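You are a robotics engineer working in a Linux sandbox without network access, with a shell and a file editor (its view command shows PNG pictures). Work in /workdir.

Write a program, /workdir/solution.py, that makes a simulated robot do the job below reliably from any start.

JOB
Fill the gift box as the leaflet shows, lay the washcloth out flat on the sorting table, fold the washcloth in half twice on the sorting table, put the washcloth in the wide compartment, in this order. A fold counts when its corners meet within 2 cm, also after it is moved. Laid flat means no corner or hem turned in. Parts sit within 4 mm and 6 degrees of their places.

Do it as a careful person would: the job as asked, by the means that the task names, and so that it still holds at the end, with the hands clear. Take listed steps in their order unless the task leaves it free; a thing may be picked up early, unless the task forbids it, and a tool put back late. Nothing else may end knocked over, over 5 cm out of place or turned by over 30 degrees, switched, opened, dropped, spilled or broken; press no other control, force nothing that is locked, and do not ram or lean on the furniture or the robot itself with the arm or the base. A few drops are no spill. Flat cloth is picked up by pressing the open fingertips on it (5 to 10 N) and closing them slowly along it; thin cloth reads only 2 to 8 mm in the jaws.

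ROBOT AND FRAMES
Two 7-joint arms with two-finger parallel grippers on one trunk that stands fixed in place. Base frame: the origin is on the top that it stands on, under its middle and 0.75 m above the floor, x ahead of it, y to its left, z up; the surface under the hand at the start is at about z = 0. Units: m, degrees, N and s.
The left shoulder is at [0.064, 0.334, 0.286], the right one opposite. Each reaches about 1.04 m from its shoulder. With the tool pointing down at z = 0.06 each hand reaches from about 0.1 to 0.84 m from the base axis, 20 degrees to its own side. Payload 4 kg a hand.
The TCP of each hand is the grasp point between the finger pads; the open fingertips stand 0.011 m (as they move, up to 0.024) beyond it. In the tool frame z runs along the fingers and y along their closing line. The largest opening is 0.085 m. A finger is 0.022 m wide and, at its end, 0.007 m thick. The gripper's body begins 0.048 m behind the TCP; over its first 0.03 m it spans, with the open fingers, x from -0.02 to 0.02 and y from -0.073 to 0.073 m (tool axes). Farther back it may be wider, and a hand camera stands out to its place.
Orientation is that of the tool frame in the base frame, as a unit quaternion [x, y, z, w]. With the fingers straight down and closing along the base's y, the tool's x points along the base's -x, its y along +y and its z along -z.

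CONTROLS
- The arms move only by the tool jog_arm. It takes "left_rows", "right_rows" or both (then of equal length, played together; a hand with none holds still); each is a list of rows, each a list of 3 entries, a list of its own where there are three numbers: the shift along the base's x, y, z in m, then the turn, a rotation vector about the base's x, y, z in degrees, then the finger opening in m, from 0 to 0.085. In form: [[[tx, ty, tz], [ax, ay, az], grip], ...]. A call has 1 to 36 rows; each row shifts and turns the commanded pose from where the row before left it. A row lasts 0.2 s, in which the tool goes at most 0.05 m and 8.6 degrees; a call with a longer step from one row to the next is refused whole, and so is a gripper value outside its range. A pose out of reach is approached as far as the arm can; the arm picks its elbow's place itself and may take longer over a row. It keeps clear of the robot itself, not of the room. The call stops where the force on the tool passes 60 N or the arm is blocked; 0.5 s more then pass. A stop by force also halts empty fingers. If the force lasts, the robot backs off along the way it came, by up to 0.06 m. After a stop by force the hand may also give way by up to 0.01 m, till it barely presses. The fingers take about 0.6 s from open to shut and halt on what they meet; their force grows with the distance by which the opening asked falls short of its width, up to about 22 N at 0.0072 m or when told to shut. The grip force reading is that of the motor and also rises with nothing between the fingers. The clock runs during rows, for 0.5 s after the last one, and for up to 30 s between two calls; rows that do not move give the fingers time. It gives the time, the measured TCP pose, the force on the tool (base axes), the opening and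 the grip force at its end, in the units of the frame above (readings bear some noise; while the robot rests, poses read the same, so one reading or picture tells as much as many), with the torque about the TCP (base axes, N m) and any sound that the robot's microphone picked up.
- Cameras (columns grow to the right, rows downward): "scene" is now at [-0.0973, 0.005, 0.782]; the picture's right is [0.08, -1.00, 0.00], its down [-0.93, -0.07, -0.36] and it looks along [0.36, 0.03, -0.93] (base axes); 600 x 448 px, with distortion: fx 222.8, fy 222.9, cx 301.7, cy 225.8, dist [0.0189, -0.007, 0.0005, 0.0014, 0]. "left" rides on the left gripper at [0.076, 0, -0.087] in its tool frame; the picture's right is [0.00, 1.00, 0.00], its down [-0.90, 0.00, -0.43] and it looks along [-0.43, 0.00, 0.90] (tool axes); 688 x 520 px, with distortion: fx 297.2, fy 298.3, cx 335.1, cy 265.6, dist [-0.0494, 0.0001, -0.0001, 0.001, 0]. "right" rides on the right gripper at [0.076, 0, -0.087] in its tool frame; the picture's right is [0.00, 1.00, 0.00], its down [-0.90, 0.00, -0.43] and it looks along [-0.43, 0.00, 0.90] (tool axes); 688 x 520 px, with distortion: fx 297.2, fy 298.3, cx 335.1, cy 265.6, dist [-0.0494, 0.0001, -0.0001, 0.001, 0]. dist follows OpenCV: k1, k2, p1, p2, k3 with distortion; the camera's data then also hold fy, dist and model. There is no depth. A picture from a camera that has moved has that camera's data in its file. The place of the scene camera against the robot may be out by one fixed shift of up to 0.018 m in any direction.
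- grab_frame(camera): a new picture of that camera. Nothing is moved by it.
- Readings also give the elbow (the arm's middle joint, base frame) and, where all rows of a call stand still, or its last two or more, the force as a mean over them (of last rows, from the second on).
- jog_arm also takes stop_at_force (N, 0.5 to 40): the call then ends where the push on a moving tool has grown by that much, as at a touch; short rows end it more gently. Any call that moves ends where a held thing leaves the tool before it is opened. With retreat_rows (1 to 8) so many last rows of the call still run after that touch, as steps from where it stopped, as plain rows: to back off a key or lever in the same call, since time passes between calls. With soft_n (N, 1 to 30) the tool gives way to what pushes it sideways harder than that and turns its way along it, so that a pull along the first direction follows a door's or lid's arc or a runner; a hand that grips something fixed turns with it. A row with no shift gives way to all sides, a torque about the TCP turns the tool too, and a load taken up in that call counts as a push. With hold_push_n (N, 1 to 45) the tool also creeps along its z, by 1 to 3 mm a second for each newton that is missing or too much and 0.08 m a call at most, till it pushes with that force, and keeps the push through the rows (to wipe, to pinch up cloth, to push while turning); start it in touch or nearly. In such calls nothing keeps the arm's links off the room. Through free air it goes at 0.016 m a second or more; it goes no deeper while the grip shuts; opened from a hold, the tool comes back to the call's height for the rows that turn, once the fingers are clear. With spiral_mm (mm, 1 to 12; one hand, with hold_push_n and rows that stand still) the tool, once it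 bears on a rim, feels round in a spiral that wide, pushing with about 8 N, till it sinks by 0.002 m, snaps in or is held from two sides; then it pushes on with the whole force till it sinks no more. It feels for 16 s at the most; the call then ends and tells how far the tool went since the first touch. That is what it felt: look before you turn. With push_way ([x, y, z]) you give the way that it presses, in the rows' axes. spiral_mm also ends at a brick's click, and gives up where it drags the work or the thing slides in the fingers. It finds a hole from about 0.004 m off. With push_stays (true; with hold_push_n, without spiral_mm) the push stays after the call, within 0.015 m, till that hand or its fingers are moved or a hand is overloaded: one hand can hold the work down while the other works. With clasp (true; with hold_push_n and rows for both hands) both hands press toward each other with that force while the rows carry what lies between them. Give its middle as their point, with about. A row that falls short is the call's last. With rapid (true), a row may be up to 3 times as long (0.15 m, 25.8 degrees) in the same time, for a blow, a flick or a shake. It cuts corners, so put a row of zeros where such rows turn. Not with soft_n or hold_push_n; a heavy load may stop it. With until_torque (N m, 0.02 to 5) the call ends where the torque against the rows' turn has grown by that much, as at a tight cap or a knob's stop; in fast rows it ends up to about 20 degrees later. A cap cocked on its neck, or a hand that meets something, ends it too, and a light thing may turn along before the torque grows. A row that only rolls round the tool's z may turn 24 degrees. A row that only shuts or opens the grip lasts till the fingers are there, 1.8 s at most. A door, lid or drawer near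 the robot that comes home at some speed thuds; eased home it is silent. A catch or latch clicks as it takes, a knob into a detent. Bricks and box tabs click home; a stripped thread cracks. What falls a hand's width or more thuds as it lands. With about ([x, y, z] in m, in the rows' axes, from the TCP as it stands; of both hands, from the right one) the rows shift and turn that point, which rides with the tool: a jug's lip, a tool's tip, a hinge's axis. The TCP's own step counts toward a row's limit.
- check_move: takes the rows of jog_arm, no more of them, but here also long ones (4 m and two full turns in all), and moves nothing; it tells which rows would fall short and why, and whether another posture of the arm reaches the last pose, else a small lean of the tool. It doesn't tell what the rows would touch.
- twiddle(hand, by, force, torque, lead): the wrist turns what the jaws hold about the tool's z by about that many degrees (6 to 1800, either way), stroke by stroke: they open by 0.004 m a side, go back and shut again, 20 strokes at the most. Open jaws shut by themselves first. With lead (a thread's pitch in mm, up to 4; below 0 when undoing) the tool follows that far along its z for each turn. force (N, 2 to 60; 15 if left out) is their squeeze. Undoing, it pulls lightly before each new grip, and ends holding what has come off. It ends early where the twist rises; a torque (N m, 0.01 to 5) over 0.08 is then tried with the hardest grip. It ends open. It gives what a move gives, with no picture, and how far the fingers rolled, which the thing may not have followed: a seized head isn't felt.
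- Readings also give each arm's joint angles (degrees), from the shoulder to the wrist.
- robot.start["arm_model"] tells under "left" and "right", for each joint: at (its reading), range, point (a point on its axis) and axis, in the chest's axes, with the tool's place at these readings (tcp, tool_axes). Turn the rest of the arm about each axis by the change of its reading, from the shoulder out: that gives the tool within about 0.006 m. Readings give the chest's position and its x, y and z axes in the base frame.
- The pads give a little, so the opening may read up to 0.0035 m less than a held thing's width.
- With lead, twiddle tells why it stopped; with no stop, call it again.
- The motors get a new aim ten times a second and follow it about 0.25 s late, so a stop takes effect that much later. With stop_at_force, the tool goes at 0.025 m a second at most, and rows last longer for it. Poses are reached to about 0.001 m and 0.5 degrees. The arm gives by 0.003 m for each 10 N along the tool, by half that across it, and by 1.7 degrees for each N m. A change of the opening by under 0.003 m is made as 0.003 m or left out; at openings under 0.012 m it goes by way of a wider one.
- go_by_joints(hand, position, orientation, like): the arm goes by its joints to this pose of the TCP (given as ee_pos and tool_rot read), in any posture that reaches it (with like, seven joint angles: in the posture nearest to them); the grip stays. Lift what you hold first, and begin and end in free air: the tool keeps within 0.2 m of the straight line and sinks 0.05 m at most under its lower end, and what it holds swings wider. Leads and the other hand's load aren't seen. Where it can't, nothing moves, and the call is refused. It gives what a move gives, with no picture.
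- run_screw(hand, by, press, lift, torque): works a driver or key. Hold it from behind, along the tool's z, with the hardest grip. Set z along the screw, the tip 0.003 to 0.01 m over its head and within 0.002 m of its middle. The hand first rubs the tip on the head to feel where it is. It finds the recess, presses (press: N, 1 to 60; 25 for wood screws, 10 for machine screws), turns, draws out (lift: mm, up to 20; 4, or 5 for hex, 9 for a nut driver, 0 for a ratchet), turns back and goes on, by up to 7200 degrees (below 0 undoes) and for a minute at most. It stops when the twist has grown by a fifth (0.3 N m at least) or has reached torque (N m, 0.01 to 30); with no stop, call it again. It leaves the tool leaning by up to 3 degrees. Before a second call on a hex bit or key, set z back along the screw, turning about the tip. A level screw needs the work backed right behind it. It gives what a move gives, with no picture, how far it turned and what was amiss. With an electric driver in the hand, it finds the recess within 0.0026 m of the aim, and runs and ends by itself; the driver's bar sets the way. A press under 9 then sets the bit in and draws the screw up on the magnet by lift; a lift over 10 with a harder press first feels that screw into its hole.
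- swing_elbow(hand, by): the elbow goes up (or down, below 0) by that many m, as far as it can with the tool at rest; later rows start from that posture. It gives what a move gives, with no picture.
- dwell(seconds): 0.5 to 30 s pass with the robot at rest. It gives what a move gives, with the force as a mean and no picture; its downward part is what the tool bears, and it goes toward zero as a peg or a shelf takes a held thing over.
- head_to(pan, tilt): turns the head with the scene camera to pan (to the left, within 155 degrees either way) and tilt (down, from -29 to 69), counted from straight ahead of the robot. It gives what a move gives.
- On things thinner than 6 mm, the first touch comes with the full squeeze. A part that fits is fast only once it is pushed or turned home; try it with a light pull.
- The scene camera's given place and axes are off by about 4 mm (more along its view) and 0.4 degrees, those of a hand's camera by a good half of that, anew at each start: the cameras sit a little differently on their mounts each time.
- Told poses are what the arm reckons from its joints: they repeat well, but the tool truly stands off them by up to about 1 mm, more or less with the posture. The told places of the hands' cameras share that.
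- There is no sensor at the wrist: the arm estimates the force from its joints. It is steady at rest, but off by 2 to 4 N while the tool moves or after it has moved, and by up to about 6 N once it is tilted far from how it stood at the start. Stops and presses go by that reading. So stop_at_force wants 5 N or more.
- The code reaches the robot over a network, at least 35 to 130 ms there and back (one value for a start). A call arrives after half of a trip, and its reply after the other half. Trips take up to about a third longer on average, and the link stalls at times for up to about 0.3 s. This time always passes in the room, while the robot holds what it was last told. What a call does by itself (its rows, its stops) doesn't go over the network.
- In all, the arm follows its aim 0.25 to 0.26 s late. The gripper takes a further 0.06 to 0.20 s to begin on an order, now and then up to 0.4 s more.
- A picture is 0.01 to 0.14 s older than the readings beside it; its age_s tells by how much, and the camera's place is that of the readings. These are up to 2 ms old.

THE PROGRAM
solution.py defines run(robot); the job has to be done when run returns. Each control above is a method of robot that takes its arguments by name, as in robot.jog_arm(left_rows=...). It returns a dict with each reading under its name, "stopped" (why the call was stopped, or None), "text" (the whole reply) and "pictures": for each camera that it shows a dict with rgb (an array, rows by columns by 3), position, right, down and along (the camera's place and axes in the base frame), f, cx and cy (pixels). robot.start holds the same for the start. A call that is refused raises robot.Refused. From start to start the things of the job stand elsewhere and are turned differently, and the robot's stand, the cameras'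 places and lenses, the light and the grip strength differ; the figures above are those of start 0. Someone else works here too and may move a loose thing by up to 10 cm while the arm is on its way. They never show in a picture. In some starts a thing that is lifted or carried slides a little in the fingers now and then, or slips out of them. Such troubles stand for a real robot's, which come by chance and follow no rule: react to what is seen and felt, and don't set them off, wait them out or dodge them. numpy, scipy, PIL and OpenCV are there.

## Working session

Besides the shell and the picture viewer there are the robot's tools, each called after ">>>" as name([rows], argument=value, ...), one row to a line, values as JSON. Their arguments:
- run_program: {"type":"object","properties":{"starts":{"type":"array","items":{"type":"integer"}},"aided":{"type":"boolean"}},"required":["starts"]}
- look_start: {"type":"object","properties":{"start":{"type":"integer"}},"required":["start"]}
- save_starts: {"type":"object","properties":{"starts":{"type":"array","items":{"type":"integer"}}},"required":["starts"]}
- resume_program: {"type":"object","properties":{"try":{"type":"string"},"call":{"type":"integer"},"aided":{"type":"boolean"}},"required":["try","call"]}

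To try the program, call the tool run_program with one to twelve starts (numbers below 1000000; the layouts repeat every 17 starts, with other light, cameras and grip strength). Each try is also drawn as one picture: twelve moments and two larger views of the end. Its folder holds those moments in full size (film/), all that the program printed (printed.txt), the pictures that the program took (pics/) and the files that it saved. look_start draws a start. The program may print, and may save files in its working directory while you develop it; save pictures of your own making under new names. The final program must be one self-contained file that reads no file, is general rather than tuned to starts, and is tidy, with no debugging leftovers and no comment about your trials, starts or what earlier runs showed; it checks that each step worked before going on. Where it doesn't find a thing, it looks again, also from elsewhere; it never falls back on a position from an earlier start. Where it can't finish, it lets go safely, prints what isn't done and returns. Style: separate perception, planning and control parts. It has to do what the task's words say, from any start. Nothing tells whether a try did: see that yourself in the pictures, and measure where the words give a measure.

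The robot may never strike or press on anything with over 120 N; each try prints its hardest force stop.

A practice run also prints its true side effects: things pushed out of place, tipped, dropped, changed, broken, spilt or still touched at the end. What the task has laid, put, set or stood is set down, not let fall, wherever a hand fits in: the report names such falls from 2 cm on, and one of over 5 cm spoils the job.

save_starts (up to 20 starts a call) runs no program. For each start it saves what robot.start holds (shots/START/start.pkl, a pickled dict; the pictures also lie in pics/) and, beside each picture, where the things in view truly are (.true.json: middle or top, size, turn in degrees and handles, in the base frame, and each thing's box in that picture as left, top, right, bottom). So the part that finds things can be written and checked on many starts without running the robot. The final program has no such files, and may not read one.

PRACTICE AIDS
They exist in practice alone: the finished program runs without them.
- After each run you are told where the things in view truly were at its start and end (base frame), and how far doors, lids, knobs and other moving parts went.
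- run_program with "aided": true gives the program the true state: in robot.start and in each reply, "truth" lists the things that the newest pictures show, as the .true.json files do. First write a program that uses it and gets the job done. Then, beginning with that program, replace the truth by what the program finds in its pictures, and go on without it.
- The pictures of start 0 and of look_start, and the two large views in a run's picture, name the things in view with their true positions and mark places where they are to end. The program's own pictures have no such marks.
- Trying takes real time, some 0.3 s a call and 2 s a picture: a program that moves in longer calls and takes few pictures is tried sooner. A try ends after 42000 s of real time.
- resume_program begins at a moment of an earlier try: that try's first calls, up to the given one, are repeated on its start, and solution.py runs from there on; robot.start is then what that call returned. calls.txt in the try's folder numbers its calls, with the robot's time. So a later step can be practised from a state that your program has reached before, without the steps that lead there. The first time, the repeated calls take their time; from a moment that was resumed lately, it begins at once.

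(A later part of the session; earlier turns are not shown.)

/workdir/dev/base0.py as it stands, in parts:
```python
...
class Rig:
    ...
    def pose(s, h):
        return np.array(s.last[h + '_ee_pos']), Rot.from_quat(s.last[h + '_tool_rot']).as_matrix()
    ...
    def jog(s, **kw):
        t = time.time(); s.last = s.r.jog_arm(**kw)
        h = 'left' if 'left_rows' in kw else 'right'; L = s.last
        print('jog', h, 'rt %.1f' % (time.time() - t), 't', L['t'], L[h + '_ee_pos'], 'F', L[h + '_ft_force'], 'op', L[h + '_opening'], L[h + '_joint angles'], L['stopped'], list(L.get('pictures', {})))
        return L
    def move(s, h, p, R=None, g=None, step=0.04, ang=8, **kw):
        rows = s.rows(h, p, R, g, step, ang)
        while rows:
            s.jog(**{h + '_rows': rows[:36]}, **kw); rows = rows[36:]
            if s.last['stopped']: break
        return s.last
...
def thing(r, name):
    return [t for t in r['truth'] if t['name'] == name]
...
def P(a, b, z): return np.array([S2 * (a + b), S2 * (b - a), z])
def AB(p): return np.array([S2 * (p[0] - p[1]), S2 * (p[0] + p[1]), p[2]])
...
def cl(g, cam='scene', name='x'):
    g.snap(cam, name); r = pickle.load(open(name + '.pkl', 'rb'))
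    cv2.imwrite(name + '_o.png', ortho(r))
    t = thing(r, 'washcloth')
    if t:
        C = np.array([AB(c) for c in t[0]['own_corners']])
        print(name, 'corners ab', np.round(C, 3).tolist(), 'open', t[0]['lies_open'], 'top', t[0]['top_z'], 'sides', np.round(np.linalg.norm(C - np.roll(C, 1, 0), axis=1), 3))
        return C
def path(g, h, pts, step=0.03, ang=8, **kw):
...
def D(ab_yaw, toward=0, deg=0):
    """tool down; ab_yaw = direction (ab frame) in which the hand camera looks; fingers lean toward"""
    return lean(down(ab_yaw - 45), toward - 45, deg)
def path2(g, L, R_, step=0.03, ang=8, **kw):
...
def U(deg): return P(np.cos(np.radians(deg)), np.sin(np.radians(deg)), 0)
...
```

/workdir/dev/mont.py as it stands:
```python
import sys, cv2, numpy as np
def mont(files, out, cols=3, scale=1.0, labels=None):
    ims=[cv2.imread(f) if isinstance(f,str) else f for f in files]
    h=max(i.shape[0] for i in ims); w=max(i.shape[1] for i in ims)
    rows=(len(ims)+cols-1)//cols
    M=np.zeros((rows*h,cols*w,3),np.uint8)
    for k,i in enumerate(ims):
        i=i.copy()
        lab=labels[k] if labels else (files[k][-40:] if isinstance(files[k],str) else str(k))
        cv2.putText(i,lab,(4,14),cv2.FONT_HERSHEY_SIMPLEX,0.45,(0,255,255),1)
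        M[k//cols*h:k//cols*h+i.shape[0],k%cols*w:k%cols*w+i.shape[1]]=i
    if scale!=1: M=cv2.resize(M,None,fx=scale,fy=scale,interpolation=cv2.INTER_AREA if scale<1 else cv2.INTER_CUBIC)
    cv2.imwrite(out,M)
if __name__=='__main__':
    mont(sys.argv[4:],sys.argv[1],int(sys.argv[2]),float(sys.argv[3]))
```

>>> resume_program(try="012_start1", call=46, aided=true)

```text
start 1: the program ran to its end; ended at 102 s after 13 calls; force stops 0; side effects: none; picture: runs/013_start1/film.png
truly, at the start (base frame, m): long strip middle [0.566, -0.481, 0.028], turned -45.0 degrees; short strip middle [0.495, -0.552, 0.028], turned -45.0 degrees; short strip middle [0.53, -0.516, 0.028], turned -45.0 degrees; pink jar middle [0.453, -0.598, 0.04], turned -7.0 degrees; yellow jar middle [0.435, -0.718, 0.04], turned 44.0 degrees; green jar middle [0.4, -0.544, 0.04], turned -32.0 degrees; purple jar middle [0.346, -0.598, 0.04], turned -107.0 degrees; orange jar middle [0.539, -0.651, 0.04], turned -29.0 degrees; blue jar middle [0.4, -0.651, 0.04], turned -82.0 degrees; washcloth middle [0.146, -0.148, 0.02], its own corners [[0.178, -0.186, 0.003], [0.156, -0.073, 0.005], [0.041, -0.063, 0.007], [0.149, -0.263, 0.003]], 34% lying open; sorting table top [0.362, -0.189, 0.0], turned -45.0 degrees; wide compartment top [0.365, -0.381, 0.01], turned -45.0 degrees; gift leaflet middle [0.466, -0.081, 0.133], turned -48.0 degrees; gift board middle [0.407, -0.499, 0.01], turned -45.0 degrees; gift box middle [0.327, -0.419, 0.031], turned -45.0 degrees; teal t-shirt middle [0.606, -0.788, 0.037], its own corners (two of the hem, then the upper outer ends) [[0.662, -0.845, 0.002], [0.602, -0.801, 0.001], [0.638, -0.688, 0.001], [0.586, -0.885, 0.001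]], the middle of its top edge [0.556, -0.72, 0.005], 19% lying open
truly, at the end (base frame, m): long strip middle [0.566, -0.481, 0.028], turned -45.0 degrees; short strip middle [0.495, -0.552, 0.028], turned -45.0 degrees; pink jar middle [0.453, -0.598, 0.04], turned -7.0 degrees; yellow jar middle [0.435, -0.718, 0.04], turned 44.0 degrees; green jar middle [0.4, -0.544, 0.04], turned -32.0 degrees; purple jar middle [0.346, -0.598, 0.04], turned -107.0 degrees; orange jar middle [0.539, -0.651, 0.04], turned -29.0 degrees; blue jar middle [0.4, -0.651, 0.04], turned -82.0 degrees; washcloth middle [0.145, -0.126, 0.009], its own corners [[0.21, -0.139, 0.013], [0.16, -0.186, 0.016], [-0.006, -0.142, 0.007], [0.208, 0.01, 0.005]], 50% lying open; sorting table top [0.362, -0.189, 0.0], turned -45.0 degrees; wide compartment top [0.365, -0.381, 0.01], turned -45.0 degrees; gift leaflet middle [0.466, -0.081, 0.133], turned -48.0 degrees; gift box middle [0.327, -0.419, 0.031], turned -45.0 degrees; gift board middle [0.407, -0.499, 0.01], turned -45.0 degrees
jog right rt 4.8 t 82.0 [0.3523, -0.4941, 0.2999] F [-0.9, 1.4, -1.4] op 0.085 [-31.7, 4.9, -2.6, 102.8, 0.5, 72.2, -16.2] None []
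jog left rt 3.5 t 85.2 [0.1763, -0.1768, 0.151] F [-2.5, -0.2, -1.0] op 0.0351 [73.8, 36.9, -5.1, 84.5, 3.5, 58.8, 65.0] None []
jog left rt 1.3 t 86.8 [0.2431, -0.2645, 0.0339] F [-1.1, 0.5, 1.2] op 0.0351 [70.7, 57.9, -4.9, 64.5, 5.2, 57.7, 68.4] None []
jog left rt 2.7 t 88.3 [0.2432, -0.2639, 0.0266] F [-0.9, 0.7, 1.8] op 0.0351 [70.5, 58.4, -5.0, 64.7, 5.4, 57.0, 68.3] stopped in row 1 (left hand): the force on the tool changed by as much as was asked; the commanded pose now lies on the row's line, as far along as the tool got []
jog left rt 6.4 t 90.6 [0.2426, -0.2638, 0.0278] F [-1.7, -0.1, 0.0] op 0.0039 [70.5, 58.5, -5.2, 64.4, 5.3, 57.5, 68.4] None []
snap e0 rt 0.9
e0 corners ab [[0.401, 0.108, 0.003], [0.36, -0.145, 0.003], [0.098, -0.105, 0.007], [0.141, 0.153, 0.005]] open 0.97 top 0.016 sides [0.264 0.256 0.265 0.262]
jog left rt 14.5 t 94.6 [0.1137, -0.0809, 0.0343] F [-2.5, -1.0, 1.4] op 0.0039 [78.9, 38.3, -5.1, 112.2, 6.5, 29.8, 56.0] None []
snap e1 rt 1.2
e1 corners ab [[0.242, 0.048, 0.016], [0.239, -0.016, 0.019], [0.096, -0.107, 0.007], [0.141, 0.156, 0.005]] open 0.49 top 0.035 sides [0.148 0.064 0.17  0.267]
jog left rt 4.3 t 96.0 [0.1128, -0.0812, 0.0332] F [-1.7, 0.0, 0.7] op 0.0347 [79.1, 38.5, -5.0, 112.2, 6.5, 29.7, 55.8] None []
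snap e2 rt 1.0
e2 corners ab [[0.247, 0.051, 0.013], [0.245, -0.019, 0.016], [0.096, -0.105, 0.007], [0.139, 0.153, 0.005]] open 0.5 top 0.034 sides [0.149 0.07  0.172 0.262]
jog left rt 3.9 t 98.8 [0.12, -0.0493, 0.3506] F [-0.7, -0.6, 1.0] op 0.0347 [66.9, 10.7, -17.3, 87.1, 3.4, 82.6, 95.6] None []
jog right rt 1.6 t 101.3 [0.2909, -0.251, 0.3293] F [-0.3, 1.9, -0.7] op 0.085 [-12.9, -9.1, -25.9, 109.5, -3.9, 78.8, -57.1] None []
snap e3 rt 0.8
e3 corners ab [[0.247, 0.05, 0.013], [0.245, -0.018, 0.016], [0.096, -0.105, 0.007], [0.14, 0.154, 0.005]] open 0.5 top 0.034 sides [0.149 0.069 0.172 0.262]
```

```bash
cd /workdir/runs/013_start1; python3 ../../dev/mont.py ../../tmp/a.png 3 0.7 e1.png e2.png e3_o.png
```

```text
(no output)
```

View /workdir/tmp/a.png

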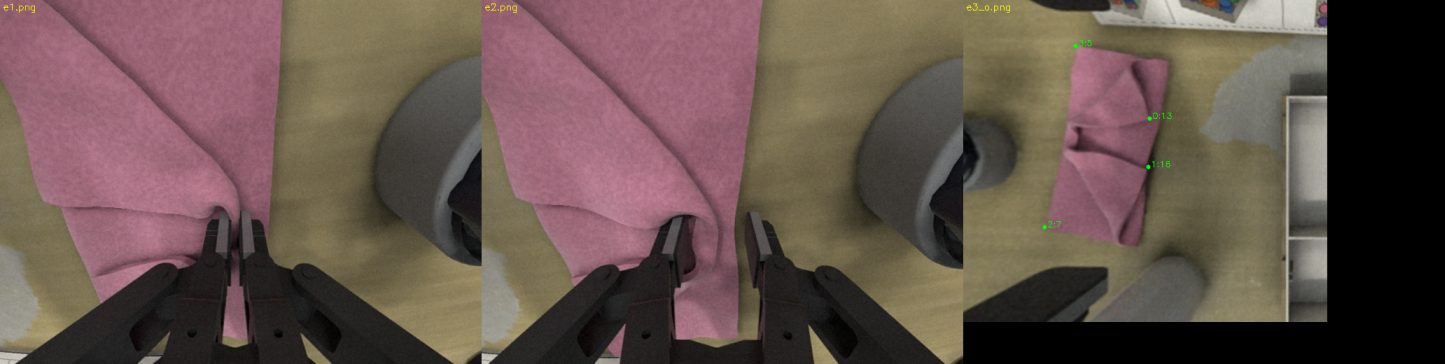

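```bash
cd /workdir; cat >> dev/base0.py <<'E'
def rays(pic, uv):
    K = np.array([[pic['f'], 0, pic['cx']], [0, pic['fy'], pic['cy']], [0, 0, 1]])
    n = cv2.undistortPoints(np.array(uv, float).reshape(-1, 1, 2), K, np.array(pic['dist'], float)).reshape(-1, 2)
    return n[:, :1] * pic['right'] + n[:, 1:] * pic['down'] + pic['along']
def lift(pic, uv, z):
    d = rays(pic, uv); return pic['position'] + d * ((z - pic['position'][2]) / d[:, 2:])
E
cat > tmp/t.py <<'E'
exec(open('/workdir/dev/base0.py').read())
pic=pickle.load(open('/workdir/runs/002_start1/leaf0.pkl','rb'))
lf=thing(pic,'gift leaflet')[0]; c=np.array(lf['centre']); a=np.radians(lf['yaw']); u=np.array([np.cos(a),np.sin(a),0]); v=np.array([-u[1],u[0],0])
for uv,z in (([219/1.3,199/1.3],0.001),([653/1.3,198/1.3],0.001),([440/1.3,541/1.3],0.264)):
    X=lift(pic,[uv],z)[0]-c; print(X@u,X@v)
E
python3 tmp/t.py
```

```text
0.2103880474455396 -0.09723854940973767
-0.21509198666168206 -0.09836836952071143
-0.004542042340679882 0.06037125489572713
```

```bash
cd /workdir; ls; ls runs; cat dev/base0.py; cat dev/mont.py
```

```text
dev
pics
runs
shots
solution.py
start0
tmp
002_start1
003_start1
004_start1
005_start1
006_start1
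007_start1
008_start1
009_start7
010_start7
011_start1
012_start1
013_start1
import time, math, pickle, os, sys
import numpy as np, cv2
from scipy.spatial.transform import Rotation as Rot

def down(yaw):
    return Rot.from_euler('z', yaw, degrees=True).as_matrix() @ np.diag([-1., 1., -1.])
CAM_P = np.array([0.076, 0, -0.087])
CAM_R = np.array([[0, 1, 0], [-0.902, 0, -0.431], [-0.431, 0, 0.902]]).T
def look_pose(cam, target, up):
    z = np.array(target, float) - cam; z /= np.linalg.norm(z)
    x = np.cross(-np.array(up, float), z); x /= np.linalg.norm(x)
    y = np.cross(z, x)
    R = Rot.from_matrix(np.column_stack([x, y, z]) @ CAM_R.T).as_matrix()
    return np.array(cam) - R @ CAM_P, R
class Rig:
    def __init__(s, robot):
        s.r = robot; s.last = robot.start; s.g = {h: min(.085, s.last[h + '_opening']) for h in ('left', 'right')}; s.n = 0
    def pose(s, h):
        return np.array(s.last[h + '_ee_pos']), Rot.from_quat(s.last[h + '_tool_rot']).as_matrix()
    def rows(s, h, p, R, g=None, step=0.04, ang=8):
        p0, R0 = s.pose(h)
        if R is None: R = R0
        if g is not None: s.g[h] = g
        d = np.array(p) - p0; w = Rot.from_matrix(R @ R0.T).as_rotvec(degrees=True)
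        n = max(1, math.ceil(np.linalg.norm(d) / step), math.ceil(np.linalg.norm(w) / ang))
        return [[list(map(float, d / n)), list(map(float, w / n)), float(s.g[h])]] * n
    def jog(s, **kw):
        t = time.time(); s.last = s.r.jog_arm(**kw)
        h = 'left' if 'left_rows' in kw else 'right'; L = s.last
        print('jog', h, 'rt %.1f' % (time.time() - t), 't', L['t'], L[h + '_ee_pos'], 'F', L[h + '_ft_force'], 'op', L[h + '_opening'], L[h + '_joint angles'], L['stopped'], list(L.get('pictures', {})))
        return L
    def move(s, h, p, R=None, g=None, step=0.04, ang=8, **kw):
        rows = s.rows(h, p, R, g, step, ang)
        while rows:
            s.jog(**{h + '_rows': rows[:36]}, **kw); rows = rows[36:]
            if s.last['stopped']: break
        return s.last
    def snap(s, cam, name):
        t = time.time(); r = s.r.grab_frame(camera=cam); p = r['pictures'][cam]
        pickle.dump(dict(p, truth=r.get('truth')), open(name + '.pkl', 'wb')); cv2.imwrite(name + '.png', p['rgb'][:, :, ::-1])
        print('snap', name, 'rt %.1f' % (time.time() - t))
        return p
def thing(r, name):
    return [t for t in r['truth'] if t['name'] == name]
S2 = math.sqrt(.5)
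def P(a, b, z): return np.array([S2 * (a + b), S2 * (b - a), z])
def AB(p): return np.array([S2 * (p[0] - p[1]), S2 * (p[0] + p[1]), p[2]])
def project(pic, X):
    X = np.asarray(X, float); d = X - pic['position']
    z = d @ pic['along']; x = d @ pic['right'] / z; y = d @ pic['down'] / z
    k1, k2, p1, p2, k3 = pic['dist']; r2 = np.minimum(x * x + y * y, 4); k = 1 + k1 * r2 + k2 * r2 * r2
    xd = x * k + 2 * p1 * x * y + p2 * (r2 + 2 * x * x); yd = y * k + p1 * (r2 + 2 * y * y) + 2 * p2 * x * y
    uv = np.stack([pic['f'] * xd + pic['cx'], pic['fy'] * yd + pic['cy']], -1)
    uv[z < 0.01] = -1e4
    return uv
def ortho(pic, a0=-0.02, a1=0.5, b0=-0.24, b1=0.22, res=0.001, z=0.003):
    a, b = np.meshgrid(np.arange(a0, a1, res), np.arange(b1, b0, -res))
    X = np.stack([S2 * (a + b), S2 * (b - a), np.full_like(a, z)], -1)
    uv = project(pic, X).astype(np.float32)
    im = cv2.remap(pic['rgb'][:, :, ::-1], uv[..., 0], uv[..., 1], cv2.INTER_LINEAR)
    im = np.clip(im * 1.4, 0, 255).astype(np.uint8)
    for t in pic.get('truth') or []:
        if t['name'] == 'washcloth':
            for k, c in enumerate(t['own_corners']):
                q = AB(c); px = (int((q[0] - a0) / res), int((b1 - q[1]) / res))
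                cv2.circle(im, px, 3, (0, 255, 0), -1); cv2.putText(im, '%d:%d' % (k, c[2] * 1000), (px[0] + 4, px[1]), 0, 0.4, (0, 255, 0), 1)
    return im
def cl(g, cam='scene', name='x'):
    g.snap(cam, name); r = pickle.load(open(name + '.pkl', 'rb'))
    cv2.imwrite(name + '_o.png', ortho(r))
    t = thing(r, 'washcloth')
    if t:
        C = np.array([AB(c) for c in t[0]['own_corners']])
        print(name, 'corners ab', np.round(C, 3).tolist(), 'open', t[0]['lies_open'], 'top', t[0]['top_z'], 'sides', np.round(np.linalg.norm(C - np.roll(C, 1, 0), axis=1), 3))
        return C
def path(g, h, pts, step=0.03, ang=8, **kw):
    p0, R0 = g.pose(h); rows = []
    for q in pts:
        p, R, gr = (list(q) + [None, None])[:3]
        if R is None: R = R0
        if gr is not None: g.g[h] = gr
        d = np.array(p) - p0; w = Rot.from_matrix(R @ R0.T).as_rotvec(degrees=True)
        n = max(1, math.ceil(np.linalg.norm(d) / step), math.ceil(np.linalg.norm(w) / ang))
        rows += [[list(map(float, d / n)), list(map(float, w / n)), float(g.g[h])]] * n
        p0, R0 = np.array(p), R
    while rows:
        g.jog(**{h + '_rows': rows[:36]}, **kw); rows = rows[36:]
        if 'out of reach' in g.last['text']: print([l for l in g.last['text'].split('\n') if 'out of reach' in l])
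        if g.last['stopped']: break
SH = {'left': np.array([0.06, 0.33, 0.286]), 'right': np.array([0.06, -0.33, 0.286])}
def reach(h, p, R):
    W = np.array(p) - 0.3095 * R[:, 2]; d = W - SH[h]; L = np.linalg.norm(d); L1, L2 = 0.4208, 0.3143
    if L > L1 + L2 - 1e-4 or L < 0.11: return L, 999
    e = d / L; up = np.array([0, 0, 1.]) - e * e[2]; up /= np.linalg.norm(up)
    x = (L * L + L1 * L1 - L2 * L2) / (2 * L); E = SH[h] + e * x + up * math.sqrt(max(0, L1 * L1 - x * x))
    return L, math.degrees(math.acos(np.clip((W - E) @ R[:, 2] / L2, -1, 1)))
def lean(R, toward, deg):
    a = math.radians(toward); ax = np.array([math.sin(a), -math.cos(a), 0])
    return Rot.from_rotvec(ax * math.radians(deg)).as_matrix() @ R
def D(ab_yaw, toward=0, deg=0):
    """tool down; ab_yaw = direction (ab frame) in which the hand camera looks; fingers lean toward"""
    return lean(down(ab_yaw - 45), toward - 45, deg)
def path2(g, L, R_, step=0.03, ang=8, **kw):
    cur = {h: g.pose(h) for h in ('left', 'right')}; rows = {'left': [], 'right': []}
    for ql, qr in zip(L, R_):
        seg = {}; n = 1
        for h, q in (('left', ql), ('right', qr)):
            p, R, gr = (list(q) + [None, None, None])[:3]; p0, R0 = cur[h]
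            if p is None: p = p0
            if R is None: R = R0
            if gr is not None: g.g[h] = gr
            d = np.array(p) - p0; w = Rot.from_matrix(R @ R0.T).as_rotvec(degrees=True)
            n = max(n, math.ceil(np.linalg.norm(d) / step), math.ceil(np.linalg.norm(w) / ang)); seg[h] = d, w; cur[h] = np.array(p), R
        for h in seg: rows[h] += [[list(map(float, seg[h][0] / n)), list(map(float, seg[h][1] / n)), float(g.g[h])]] * n
    while rows['left']:
        g.jog(left_rows=rows['left'][:36], right_rows=rows['right'][:36], **kw); rows = {h: r[36:] for h, r in rows.items()}
        L_ = g.last; print('   right', L_['right_ee_pos'], L_['right_ft_force'], L_['right_opening'], L_['right_joint angles'])
        if 'out of reach' in g.last['text']: print([l for l in g.last['text'].split('\n') if 'out of reach' in l])
        if g.last['stopped']: break
def pinch(g, h, p, R, op=0.04, push=7, z0=0.04, n=6):
    path(g, h, [(p + [0, 0, 0.08], R, op), (p + [0, 0, z0],)], step=0.045)
    g.move(h, p + [0, 0, 0.01], stop_at_force=6)
    rows = [[[0,0,0],[0,0,0], float(o)] for o in np.linspace(op, 0, n + 1)[1:]]
    g.jog(**{h + '_rows': rows}, hold_push_n=push); g.g[h] = 0
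def pinch2(g, h, p, R, op=0.035, n=4):
    back = -R[:, 2]
    path(g, h, [(p + back * 0.09, R, op), (p + back * 0.034,)], step=0.045)
    g.move(h, p + back * 0.015, stop_at_force=5)
    rows = [[[0, 0, 0.0004], [0,0,0], float(o)] for o in np.linspace(op, 0, n + 1)[1:]]
    g.jog(**{h + '_rows': rows}); g.g[h] = 0
def U(deg): return P(np.cos(np.radians(deg)), np.sin(np.radians(deg)), 0)
Z = np.array([0, 0, 1.])
def rays(pic, uv):
    K = np.array([[pic['f'], 0, pic['cx']], [0, pic['fy'], pic['cy']], [0, 0, 1]])
    n = cv2.undistortPoints(np.array(uv, float).reshape(-1, 1, 2), K, np.array(pic['dist'], float)).reshape(-1, 2)
    return n[:, :1] * pic['right'] + n[:, 1:] * pic['down'] + pic['along']
def lift(pic, uv, z):
    d = rays(pic, uv); return pic['position'] + d * ((z - pic['position'][2]) / d[:, 2:])
import sys, cv2, numpy as np
def mont(files, out, cols=3, scale=1.0, labels=None):
    ims=[cv2.imread(f) if isinstance(f,str) else f for f in files]
    h=max(i.shape[0] for i in ims); w=max(i.shape[1] for i in ims)
    rows=(len(ims)+cols-1)//cols
    M=np.zeros((rows*h,cols*w,3),np.uint8)
    for k,i in enumerate(ims):
        i=i.copy()
        lab=labels[k] if labels else (files[k][-40:] if isinstance(files[k],str) else str(k))
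        cv2.putText(i,lab,(4,14),cv2.FONT_HERSHEY_SIMPLEX,0.45,(0,255,255),1)
        M[k//cols*h:k//cols*h+i.shape[0],k%cols*w:k%cols*w+i.shape[1]]=i
    if scale!=1: M=cv2.resize(M,None,fx=scale,fy=scale,interpolation=cv2.INTER_AREA if scale<1 else cv2.INTER_CUBIC)
    cv2.imwrite(out,M)
if __name__=='__main__':
    mont(sys.argv[4:],sys.argv[1],int(sys.argv[2]),float(sys.argv[3]))
```

View /workdir/start0/pics/000_scene.png

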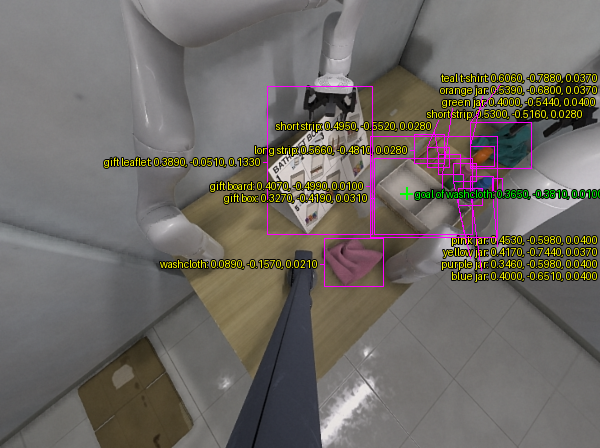

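```bash
cd /workdir; ls runs/012_start1 runs/013_start1 runs/002_start1; tail -5 runs/012_start1/calls.txt; cat solution.py | tail -40
```

```text
runs/002_start1:
box_a.pkl
box_a.png
box_b.pkl
box_b.png
calls.txt
cloth.pkl
cloth.png
film
film.png
leaf0.pkl
leaf0.png
leaf1.pkl
leaf1.png
leaf2.pkl
leaf2.png
leaf3.pkl
leaf3.png
leaf4.pkl
leaf4.png
pics
printed.txt
sc0.pkl
sc0.png
sc1.pkl
sc1.png
solution.py
strips_a.pkl
strips_a.png
strips_b.pkl
strips_b.png

runs/012_start1:
calls.txt
e0.pkl
e0.png
e0_o.png
e1.pkl
e1.png
e1_o.png
e2.pkl
e2.png
e2_o.png
film
film.png
pics
printed.txt
solution.py

runs/013_start1:
calls.txt
e0.pkl
e0.png
e0_o.png
e1.pkl
e1.png
e1_o.png
e2.pkl
e2.png
e2_o.png
e3.pkl
e3.png
e3_o.png
film
film.png
pics
printed.txt
solution.py
42 75.1 s jog_arm
43 75.2 s grab_frame
44 76.9 s jog_arm
45 79.3 s jog_arm
46 79.4 s grab_frame
            p, R, gr = (list(q) + [None, None, None])[:3]; p0, R0 = cur[h]
            if p is None: p = p0
            if R is None: R = R0
            if gr is not None: g.g[h] = gr
            d = np.array(p) - p0; w = Rot.from_matrix(R @ R0.T).as_rotvec(degrees=True)
            n = max(n, math.ceil(np.linalg.norm(d) / step), math.ceil(np.linalg.norm(w) / ang)); seg[h] = d, w; cur[h] = np.array(p), R
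        for h in seg: rows[h] += [[list(map(float, seg[h][0] / n)), list(map(float, seg[h][1] / n)), float(g.g[h])]] * n
    while rows['left']:
        g.jog(left_rows=rows['left'][:36], right_rows=rows['right'][:36], **kw); rows = {h: r[36:] for h, r in rows.items()}
        L_ = g.last; print('   right', L_['right_ee_pos'], L_['right_ft_force'], L_['right_opening'], L_['right_joint angles'])
        if 'out of reach' in g.last['text']: print([l for l in g.last['text'].split('\n') if 'out of reach' in l])
        if g.last['stopped']: break
def pinch(g, h, p, R, op=0.04, push=7, z0=0.04, n=6):
    path(g, h, [(p + [0, 0, 0.08], R, op), (p + [0, 0, z0],)], step=0.045)
    g.move(h, p + [0, 0, 0.01], stop_at_force=6)
    rows = [[[0,0,0],[0,0,0], float(o)] for o in np.linspace(op, 0, n + 1)[1:]]
    g.jog(**{h + '_rows': rows}, hold_push_n=push); g.g[h] = 0
def pinch2(g, h, p, R, op=0.035, n=4):
    back = -R[:, 2]
    path(g, h, [(p + back * 0.09, R, op), (p + back * 0.034,)], step=0.045)
    g.move(h, p + back * 0.015, stop_at_force=5)
    rows = [[[0, 0, 0.0004], [0,0,0], float(o)] for o in np.linspace(op, 0, n + 1)[1:]]
    g.jog(**{h + '_rows': rows}); g.g[h] = 0
def U(deg): return P(np.cos(np.radians(deg)), np.sin(np.radians(deg)), 0)
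Z = np.array([0, 0, 1.])
def run(robot):
    g = Rig(robot)
    path(g, 'right', [(P(0.6, -0.1, 0.3), D(180))], step=0.045)
    path(g, 'left', [(P(0.2, -0.05, 0.08),), (P(0.25, 0.0, 0.15), D(80))], step=0.045)
    m = P(0.368, -0.0165, 0); e = P(0.1155, 0.026, 0); out = -9.6
    p = m - U(out) * 0.010
    R = D(out + 90)
    pinch2(g, 'left', p, R); cl(g, 'left', 'e0')
    q = e + U(out) * 0.022
    pts = [(p + (q - p) * s + Z * z,) for s, z in [(0.02, 0.045), (0.2, 0.09), (0.5, 0.135), (0.8, 0.09), (1, 0.04), (1, 0.034)]]
    path(g, 'left', pts, step=0.025); cl(g, 'left', 'e1')
    path(g, 'left', [(q + Z * 0.034, None, 0.035), (q + Z * 0.034,)]); cl(g, 'left', 'e2')
    path(g, 'left', [(q + Z * 0.1,), (P(0.12, 0.05, 0.35), D(45))], step=0.04)
    path(g, 'right', [([0.29, -0.25, 0.33], down(135))], step=0.045)
    cl(g, 'right', 'e3')
```

```bash
cd /workdir; python3 dev/mont.py tmp/m.png 3 0.8 runs/012_start1/e2.png runs/012_start1/e2_o.png runs/002_start1/leaf0.png runs/002_start1/leaf2.png runs/002_start1/box_a.png runs/002_start1/strips_a.png
```

```text
(no output)
```

View /workdir/tmp/m.png

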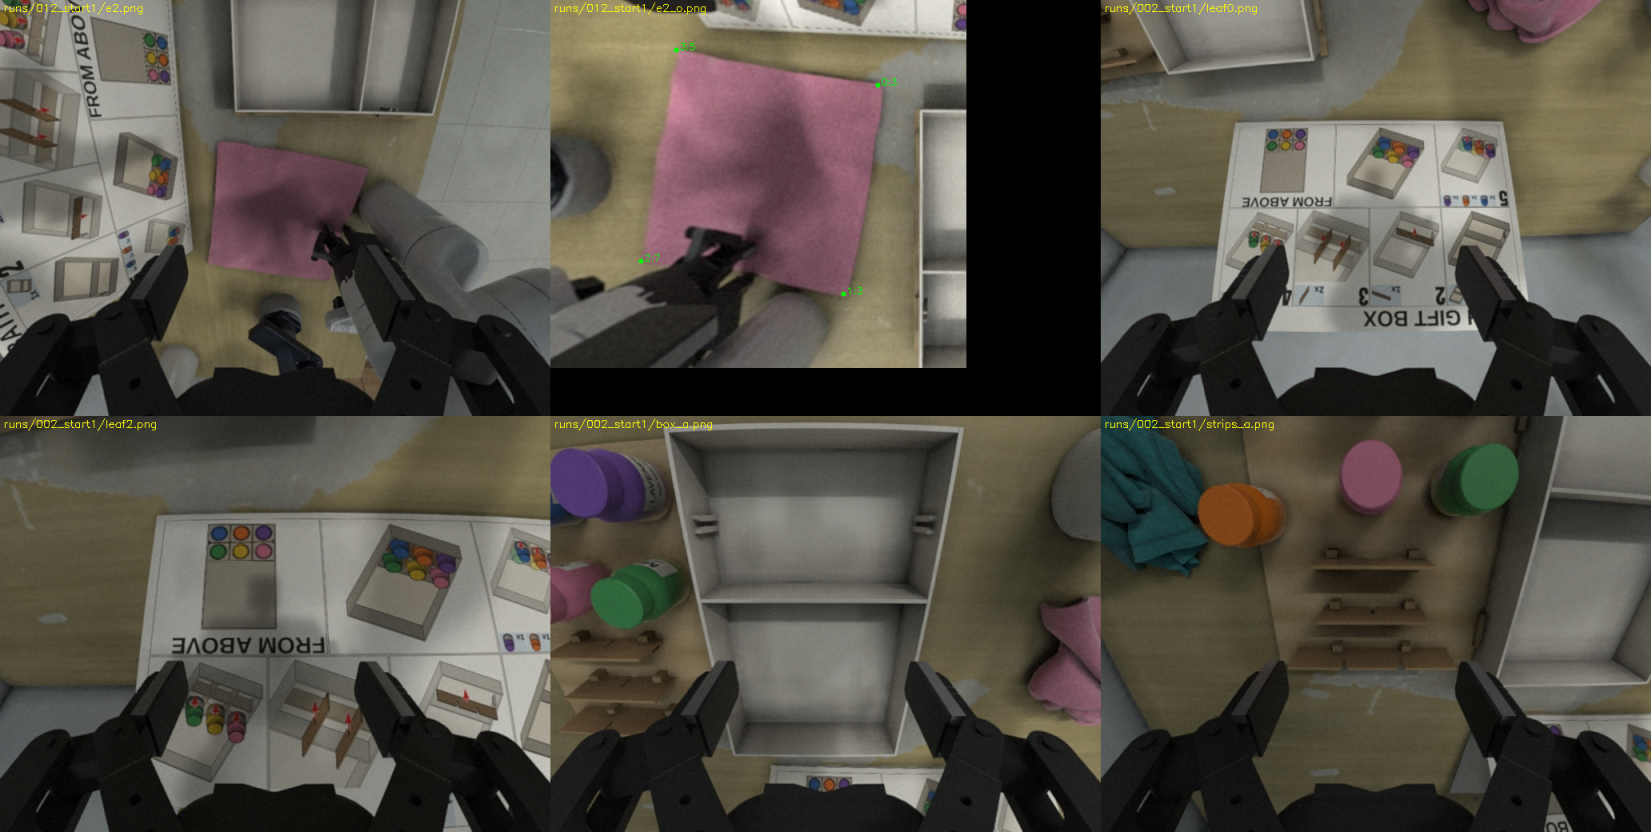

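```bash
cd /workdir; python3 - <<'E'
s=open('dev/base0.py').read()
s=s.replace("""        print('jog', h, 'rt %.1f' % (time.time() - t), 't', L['t'], L[h + '_ee_pos'], 'F', L[h + '_ft_force'], 'op', L[h + '_opening'], L[h + '_joint angles'], L['stopped'], list(L.get('pictures', {})))""",
"""        if s.v or L['stopped'] or 'out of reach' in L['text']:
            for h in ('left', 'right'):
                if h + '_rows' in kw: print('jog', h[0], 't', L['t'], np.round(AB(L[h + '_ee_pos']), 4).tolist(), 'F', L[h + '_ft_force'], 'op', L[h + '_opening'], (L['stopped'] or '')[:40])""")
s=s.replace("s.n = 0\n","s.n = 0; s.v = 0\n")
s=s.replace("        print('snap', name, 'rt %.1f' % (time.time() - t))\n","")
s=s.replace("""        L_ = g.last; print('   right', L_['right_ee_pos'], L_['right_ft_force'], L_['right_opening'], L_['right_joint angles'])\n""","")
s=s.replace("'sides', np.round(np.linalg.norm(C - np.roll(C, 1, 0), axis=1), 3))","'L', np.round(AB(g.last['left_ee_pos']),3).tolist(), g.last['left_opening'], 'R', np.round(AB(g.last['right_ee_pos']),3).tolist(), g.last['right_opening'])")
s+='''
def touch(g, h, p, R, op=0.035):
    back = -R[:, 2]
    path(g, h, [(p + back * 0.07, R, op), (p + back * 0.033,)], step=0.045)
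    g.move(h, p + back * 0.015, stop_at_force=5)
def close_rows(op, shift, n=4, rise=0.0004):
    return [[list(map(float, np.array(shift) / n + Z * rise)), [0, 0, 0], float(o)] for o in np.linspace(op, 0, n + 1)[1:]]
'''
open('dev/base0.py','w').write(s)
E
cat > dev/mk.sh <<'E'
#!/bin/bash
cat /workdir/dev/base0.py > /workdir/solution.py; cat >> /workdir/solution.py
E
chmod +x dev/mk.sh
dev/mk.sh <<'E'
def run(robot):
    g = Rig(robot); g.v = 1
    rot = -9.6
    NW, NE = P(0.138, 0.158, 0), P(0.39, 0.114, 0)
    path(g, 'left', [(P(0.2, -0.05, 0.08),), (P(0.13, 0.08, 0.14), D(135))], step=0.045)
    RL, RR = D(225 + rot), D(135 + rot)
    iL, iR = U(-45 + rot), U(-135 + rot)
    path2(g, [(NW + iL * 0.01 + Z * 0.1, RL, 0.035)], [(NE + iR * 0.01 + Z * 0.1, RR, 0.035)], step=0.045)
    touch(g, 'left', NW + iL * 0.008, RL); touch(g, 'right', NE + iR * 0.008, RR)
    cl(g, 'right', 'f0')
    g.jog(left_rows=close_rows(0.035, iL * 0.0175), right_rows=close_rows(0.035, iR * 0.0175)); g.g = dict(left=0, right=0)
    cl(g, 'right', 'f1')
    pl, pr = g.pose('left')[0], g.pose('right')[0]
    path2(g, [(pl + Z * 0.03,)], [(pr + Z * 0.03,)])
    cl(g, 'right', 'f2'); cl(g, 'left', 'f3')
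E
```

```text
(no output)
```

>>> resume_program(try="012_start1", call=46, aided=true)

```text
start 1: the program ran to its end; ended at 96 s after 12 calls; force stops 0; side effects: face cloth is still touched; picture: runs/014_start1/film.png
truly, at the start (base frame, m): long strip middle [0.566, -0.481, 0.028], turned -45.0 degrees; short strip middle [0.495, -0.552, 0.028], turned -45.0 degrees; short strip middle [0.53, -0.516, 0.028], turned -45.0 degrees; pink jar middle [0.453, -0.598, 0.04], turned -7.0 degrees; yellow jar middle [0.435, -0.718, 0.04], turned 44.0 degrees; green jar middle [0.4, -0.544, 0.04], turned -32.0 degrees; purple jar middle [0.346, -0.598, 0.04], turned -107.0 degrees; orange jar middle [0.539, -0.651, 0.04], turned -29.0 degrees; blue jar middle [0.4, -0.651, 0.04], turned -82.0 degrees; washcloth middle [0.146, -0.148, 0.02], its own corners [[0.178, -0.186, 0.003], [0.156, -0.073, 0.005], [0.041, -0.063, 0.007], [0.149, -0.263, 0.003]], 34% lying open; sorting table top [0.362, -0.189, 0.0], turned -45.0 degrees; wide compartment top [0.365, -0.381, 0.01], turned -45.0 degrees; gift leaflet middle [0.466, -0.081, 0.133], turned -48.0 degrees; gift board middle [0.407, -0.499, 0.01], turned -45.0 degrees; gift box middle [0.327, -0.419, 0.031], turned -45.0 degrees; teal t-shirt middle [0.606, -0.788, 0.037], its own corners (two of the hem, then the upper outer ends) [[0.662, -0.845, 0.002], [0.602, -0.801, 0.001], [0.638, -0.688, 0.001], [0.586, -0.885, 0.001]], the middle of its top edge [0.556, -0.72, 0.005], 19% lying open
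truly, at the end (base frame, m): long strip middle [0.566, -0.481, 0.028], turned -45.0 degrees; short strip middle [0.495, -0.552, 0.028], turned -45.0 degrees; short strip middle [0.53, -0.516, 0.028], turned -45.0 degrees; pink jar middle [0.453, -0.598, 0.04], turned -7.0 degrees; green jar middle [0.4, -0.544, 0.04], turned -32.0 degrees; purple jar middle [0.346, -0.598, 0.04], turned -107.0 degrees; orange jar middle [0.539, -0.651, 0.04], turned -29.0 degrees; washcloth middle [0.176, -0.168, 0.006], its own corners [[0.332, -0.192, 0.033], [0.145, -0.351, 0.003], [-0.01, -0.136, 0.007], [0.206, -0.01, 0.037]], 97% lying open; sorting table top [0.362, -0.189, 0.0], turned -45.0 degrees; wide compartment top [0.365, -0.381, 0.01], turned -45.0 degrees; gift leaflet middle [0.466, -0.081, 0.133], turned -48.0 degrees; gift box middle [0.327, -0.419, 0.031], turned -45.0 degrees; gift board middle [0.407, -0.499, 0.01], turned -45.0 degrees
jog l t 84.0 [0.1297, 0.0815, 0.1396] F [-1.3, -1.8, -1.2] op 0.0351 
jog l t 87.0 [0.1438, 0.1496, 0.1002] F [-1.5, -0.8, 1.1] op 0.0351 
jog r t 87.0 [0.3815, 0.1077, 0.0997] F [-0.2, 0.1, 0.1] op 0.0351 
jog l t 88.2 [0.1418, 0.1519, 0.0327] F [-0.7, 0.3, 0.6] op 0.0351 
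jog l t 89.5 [0.1427, 0.1515, 0.0272] F [-1.4, 0.3, 2.2] op 0.0351 stopped in row 1 (left hand): the force 
jog r t 90.6 [0.3828, 0.1088, 0.0329] F [0.6, 1.0, -0.2] op 0.0351 
jog r t 91.9 [0.384, 0.1089, 0.0264] F [0.2, 0.6, 1.7] op 0.0355 stopped in row 1 (right hand): the force
f0 corners ab [[0.391, 0.114, 0.003], [0.349, -0.148, 0.003], [0.091, -0.105, 0.007], [0.139, 0.158, 0.007]] open 0.99 top 0.01 L [0.143, 0.151, 0.028] 0.0351 R [0.384, 0.109, 0.026] 0.0355
jog l t 94.0 [0.1532, 0.1373, 0.0292] F [-2.3, 1.9, 0.4] op 0.0027 
jog r t 94.0 [0.3697, 0.0995, 0.0284] F [0.6, 1.0, 1.2] op 0.0035 
f1 corners ab [[0.371, 0.099, 0.003], [0.349, -0.147, 0.003], [0.089, -0.103, 0.007], [0.153, 0.138, 0.007]] open 0.97 top 0.013 L [0.153, 0.137, 0.029] 0.0027 R [0.37, 0.099, 0.028] 0.0035
jog l t 95.2 [0.1525, 0.1375, 0.0595] F [-0.6, -0.2, -0.7] op 0.0027 
jog r t 95.2 [0.3695, 0.0995, 0.0572] F [0.1, -0.2, -1.5] op 0.0035 
f2 corners ab [[0.371, 0.099, 0.033], [0.351, -0.146, 0.003], [0.089, -0.103, 0.007], [0.152, 0.138, 0.037]] open 0.97 top 0.04 L [0.152, 0.137, 0.06] 0.0027 R [0.369, 0.099, 0.057] 0.0035
f3 corners ab [[0.371, 0.099, 0.033], [0.351, -0.146, 0.003], [0.089, -0.103, 0.007], [0.153, 0.139, 0.037]] open 0.97 top 0.04 L [0.152, 0.137, 0.06] 0.0027 R [0.369, 0.099, 0.057] 0.0035
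```

```bash
cd /workdir; cat > dev/crop.py <<'E'
import sys, cv2
from mont import mont
# crop.py out cols scale x0 y0 x1 y1 files
x0,y0,x1,y1=map(int,sys.argv[4:8])
mont([cv2.convertScaleAbs(cv2.imread(f)[y0:y1,x0:x1],alpha=1.5) for f in sys.argv[8:]],sys.argv[1],int(sys.argv[2]),float(sys.argv[3]),[f[-8:] for f in sys.argv[8:]])
E
python3 dev/mont.py tmp/m.png 2 0.8 runs/014_start1/f[0-3].png
```

```text
(no output)
```

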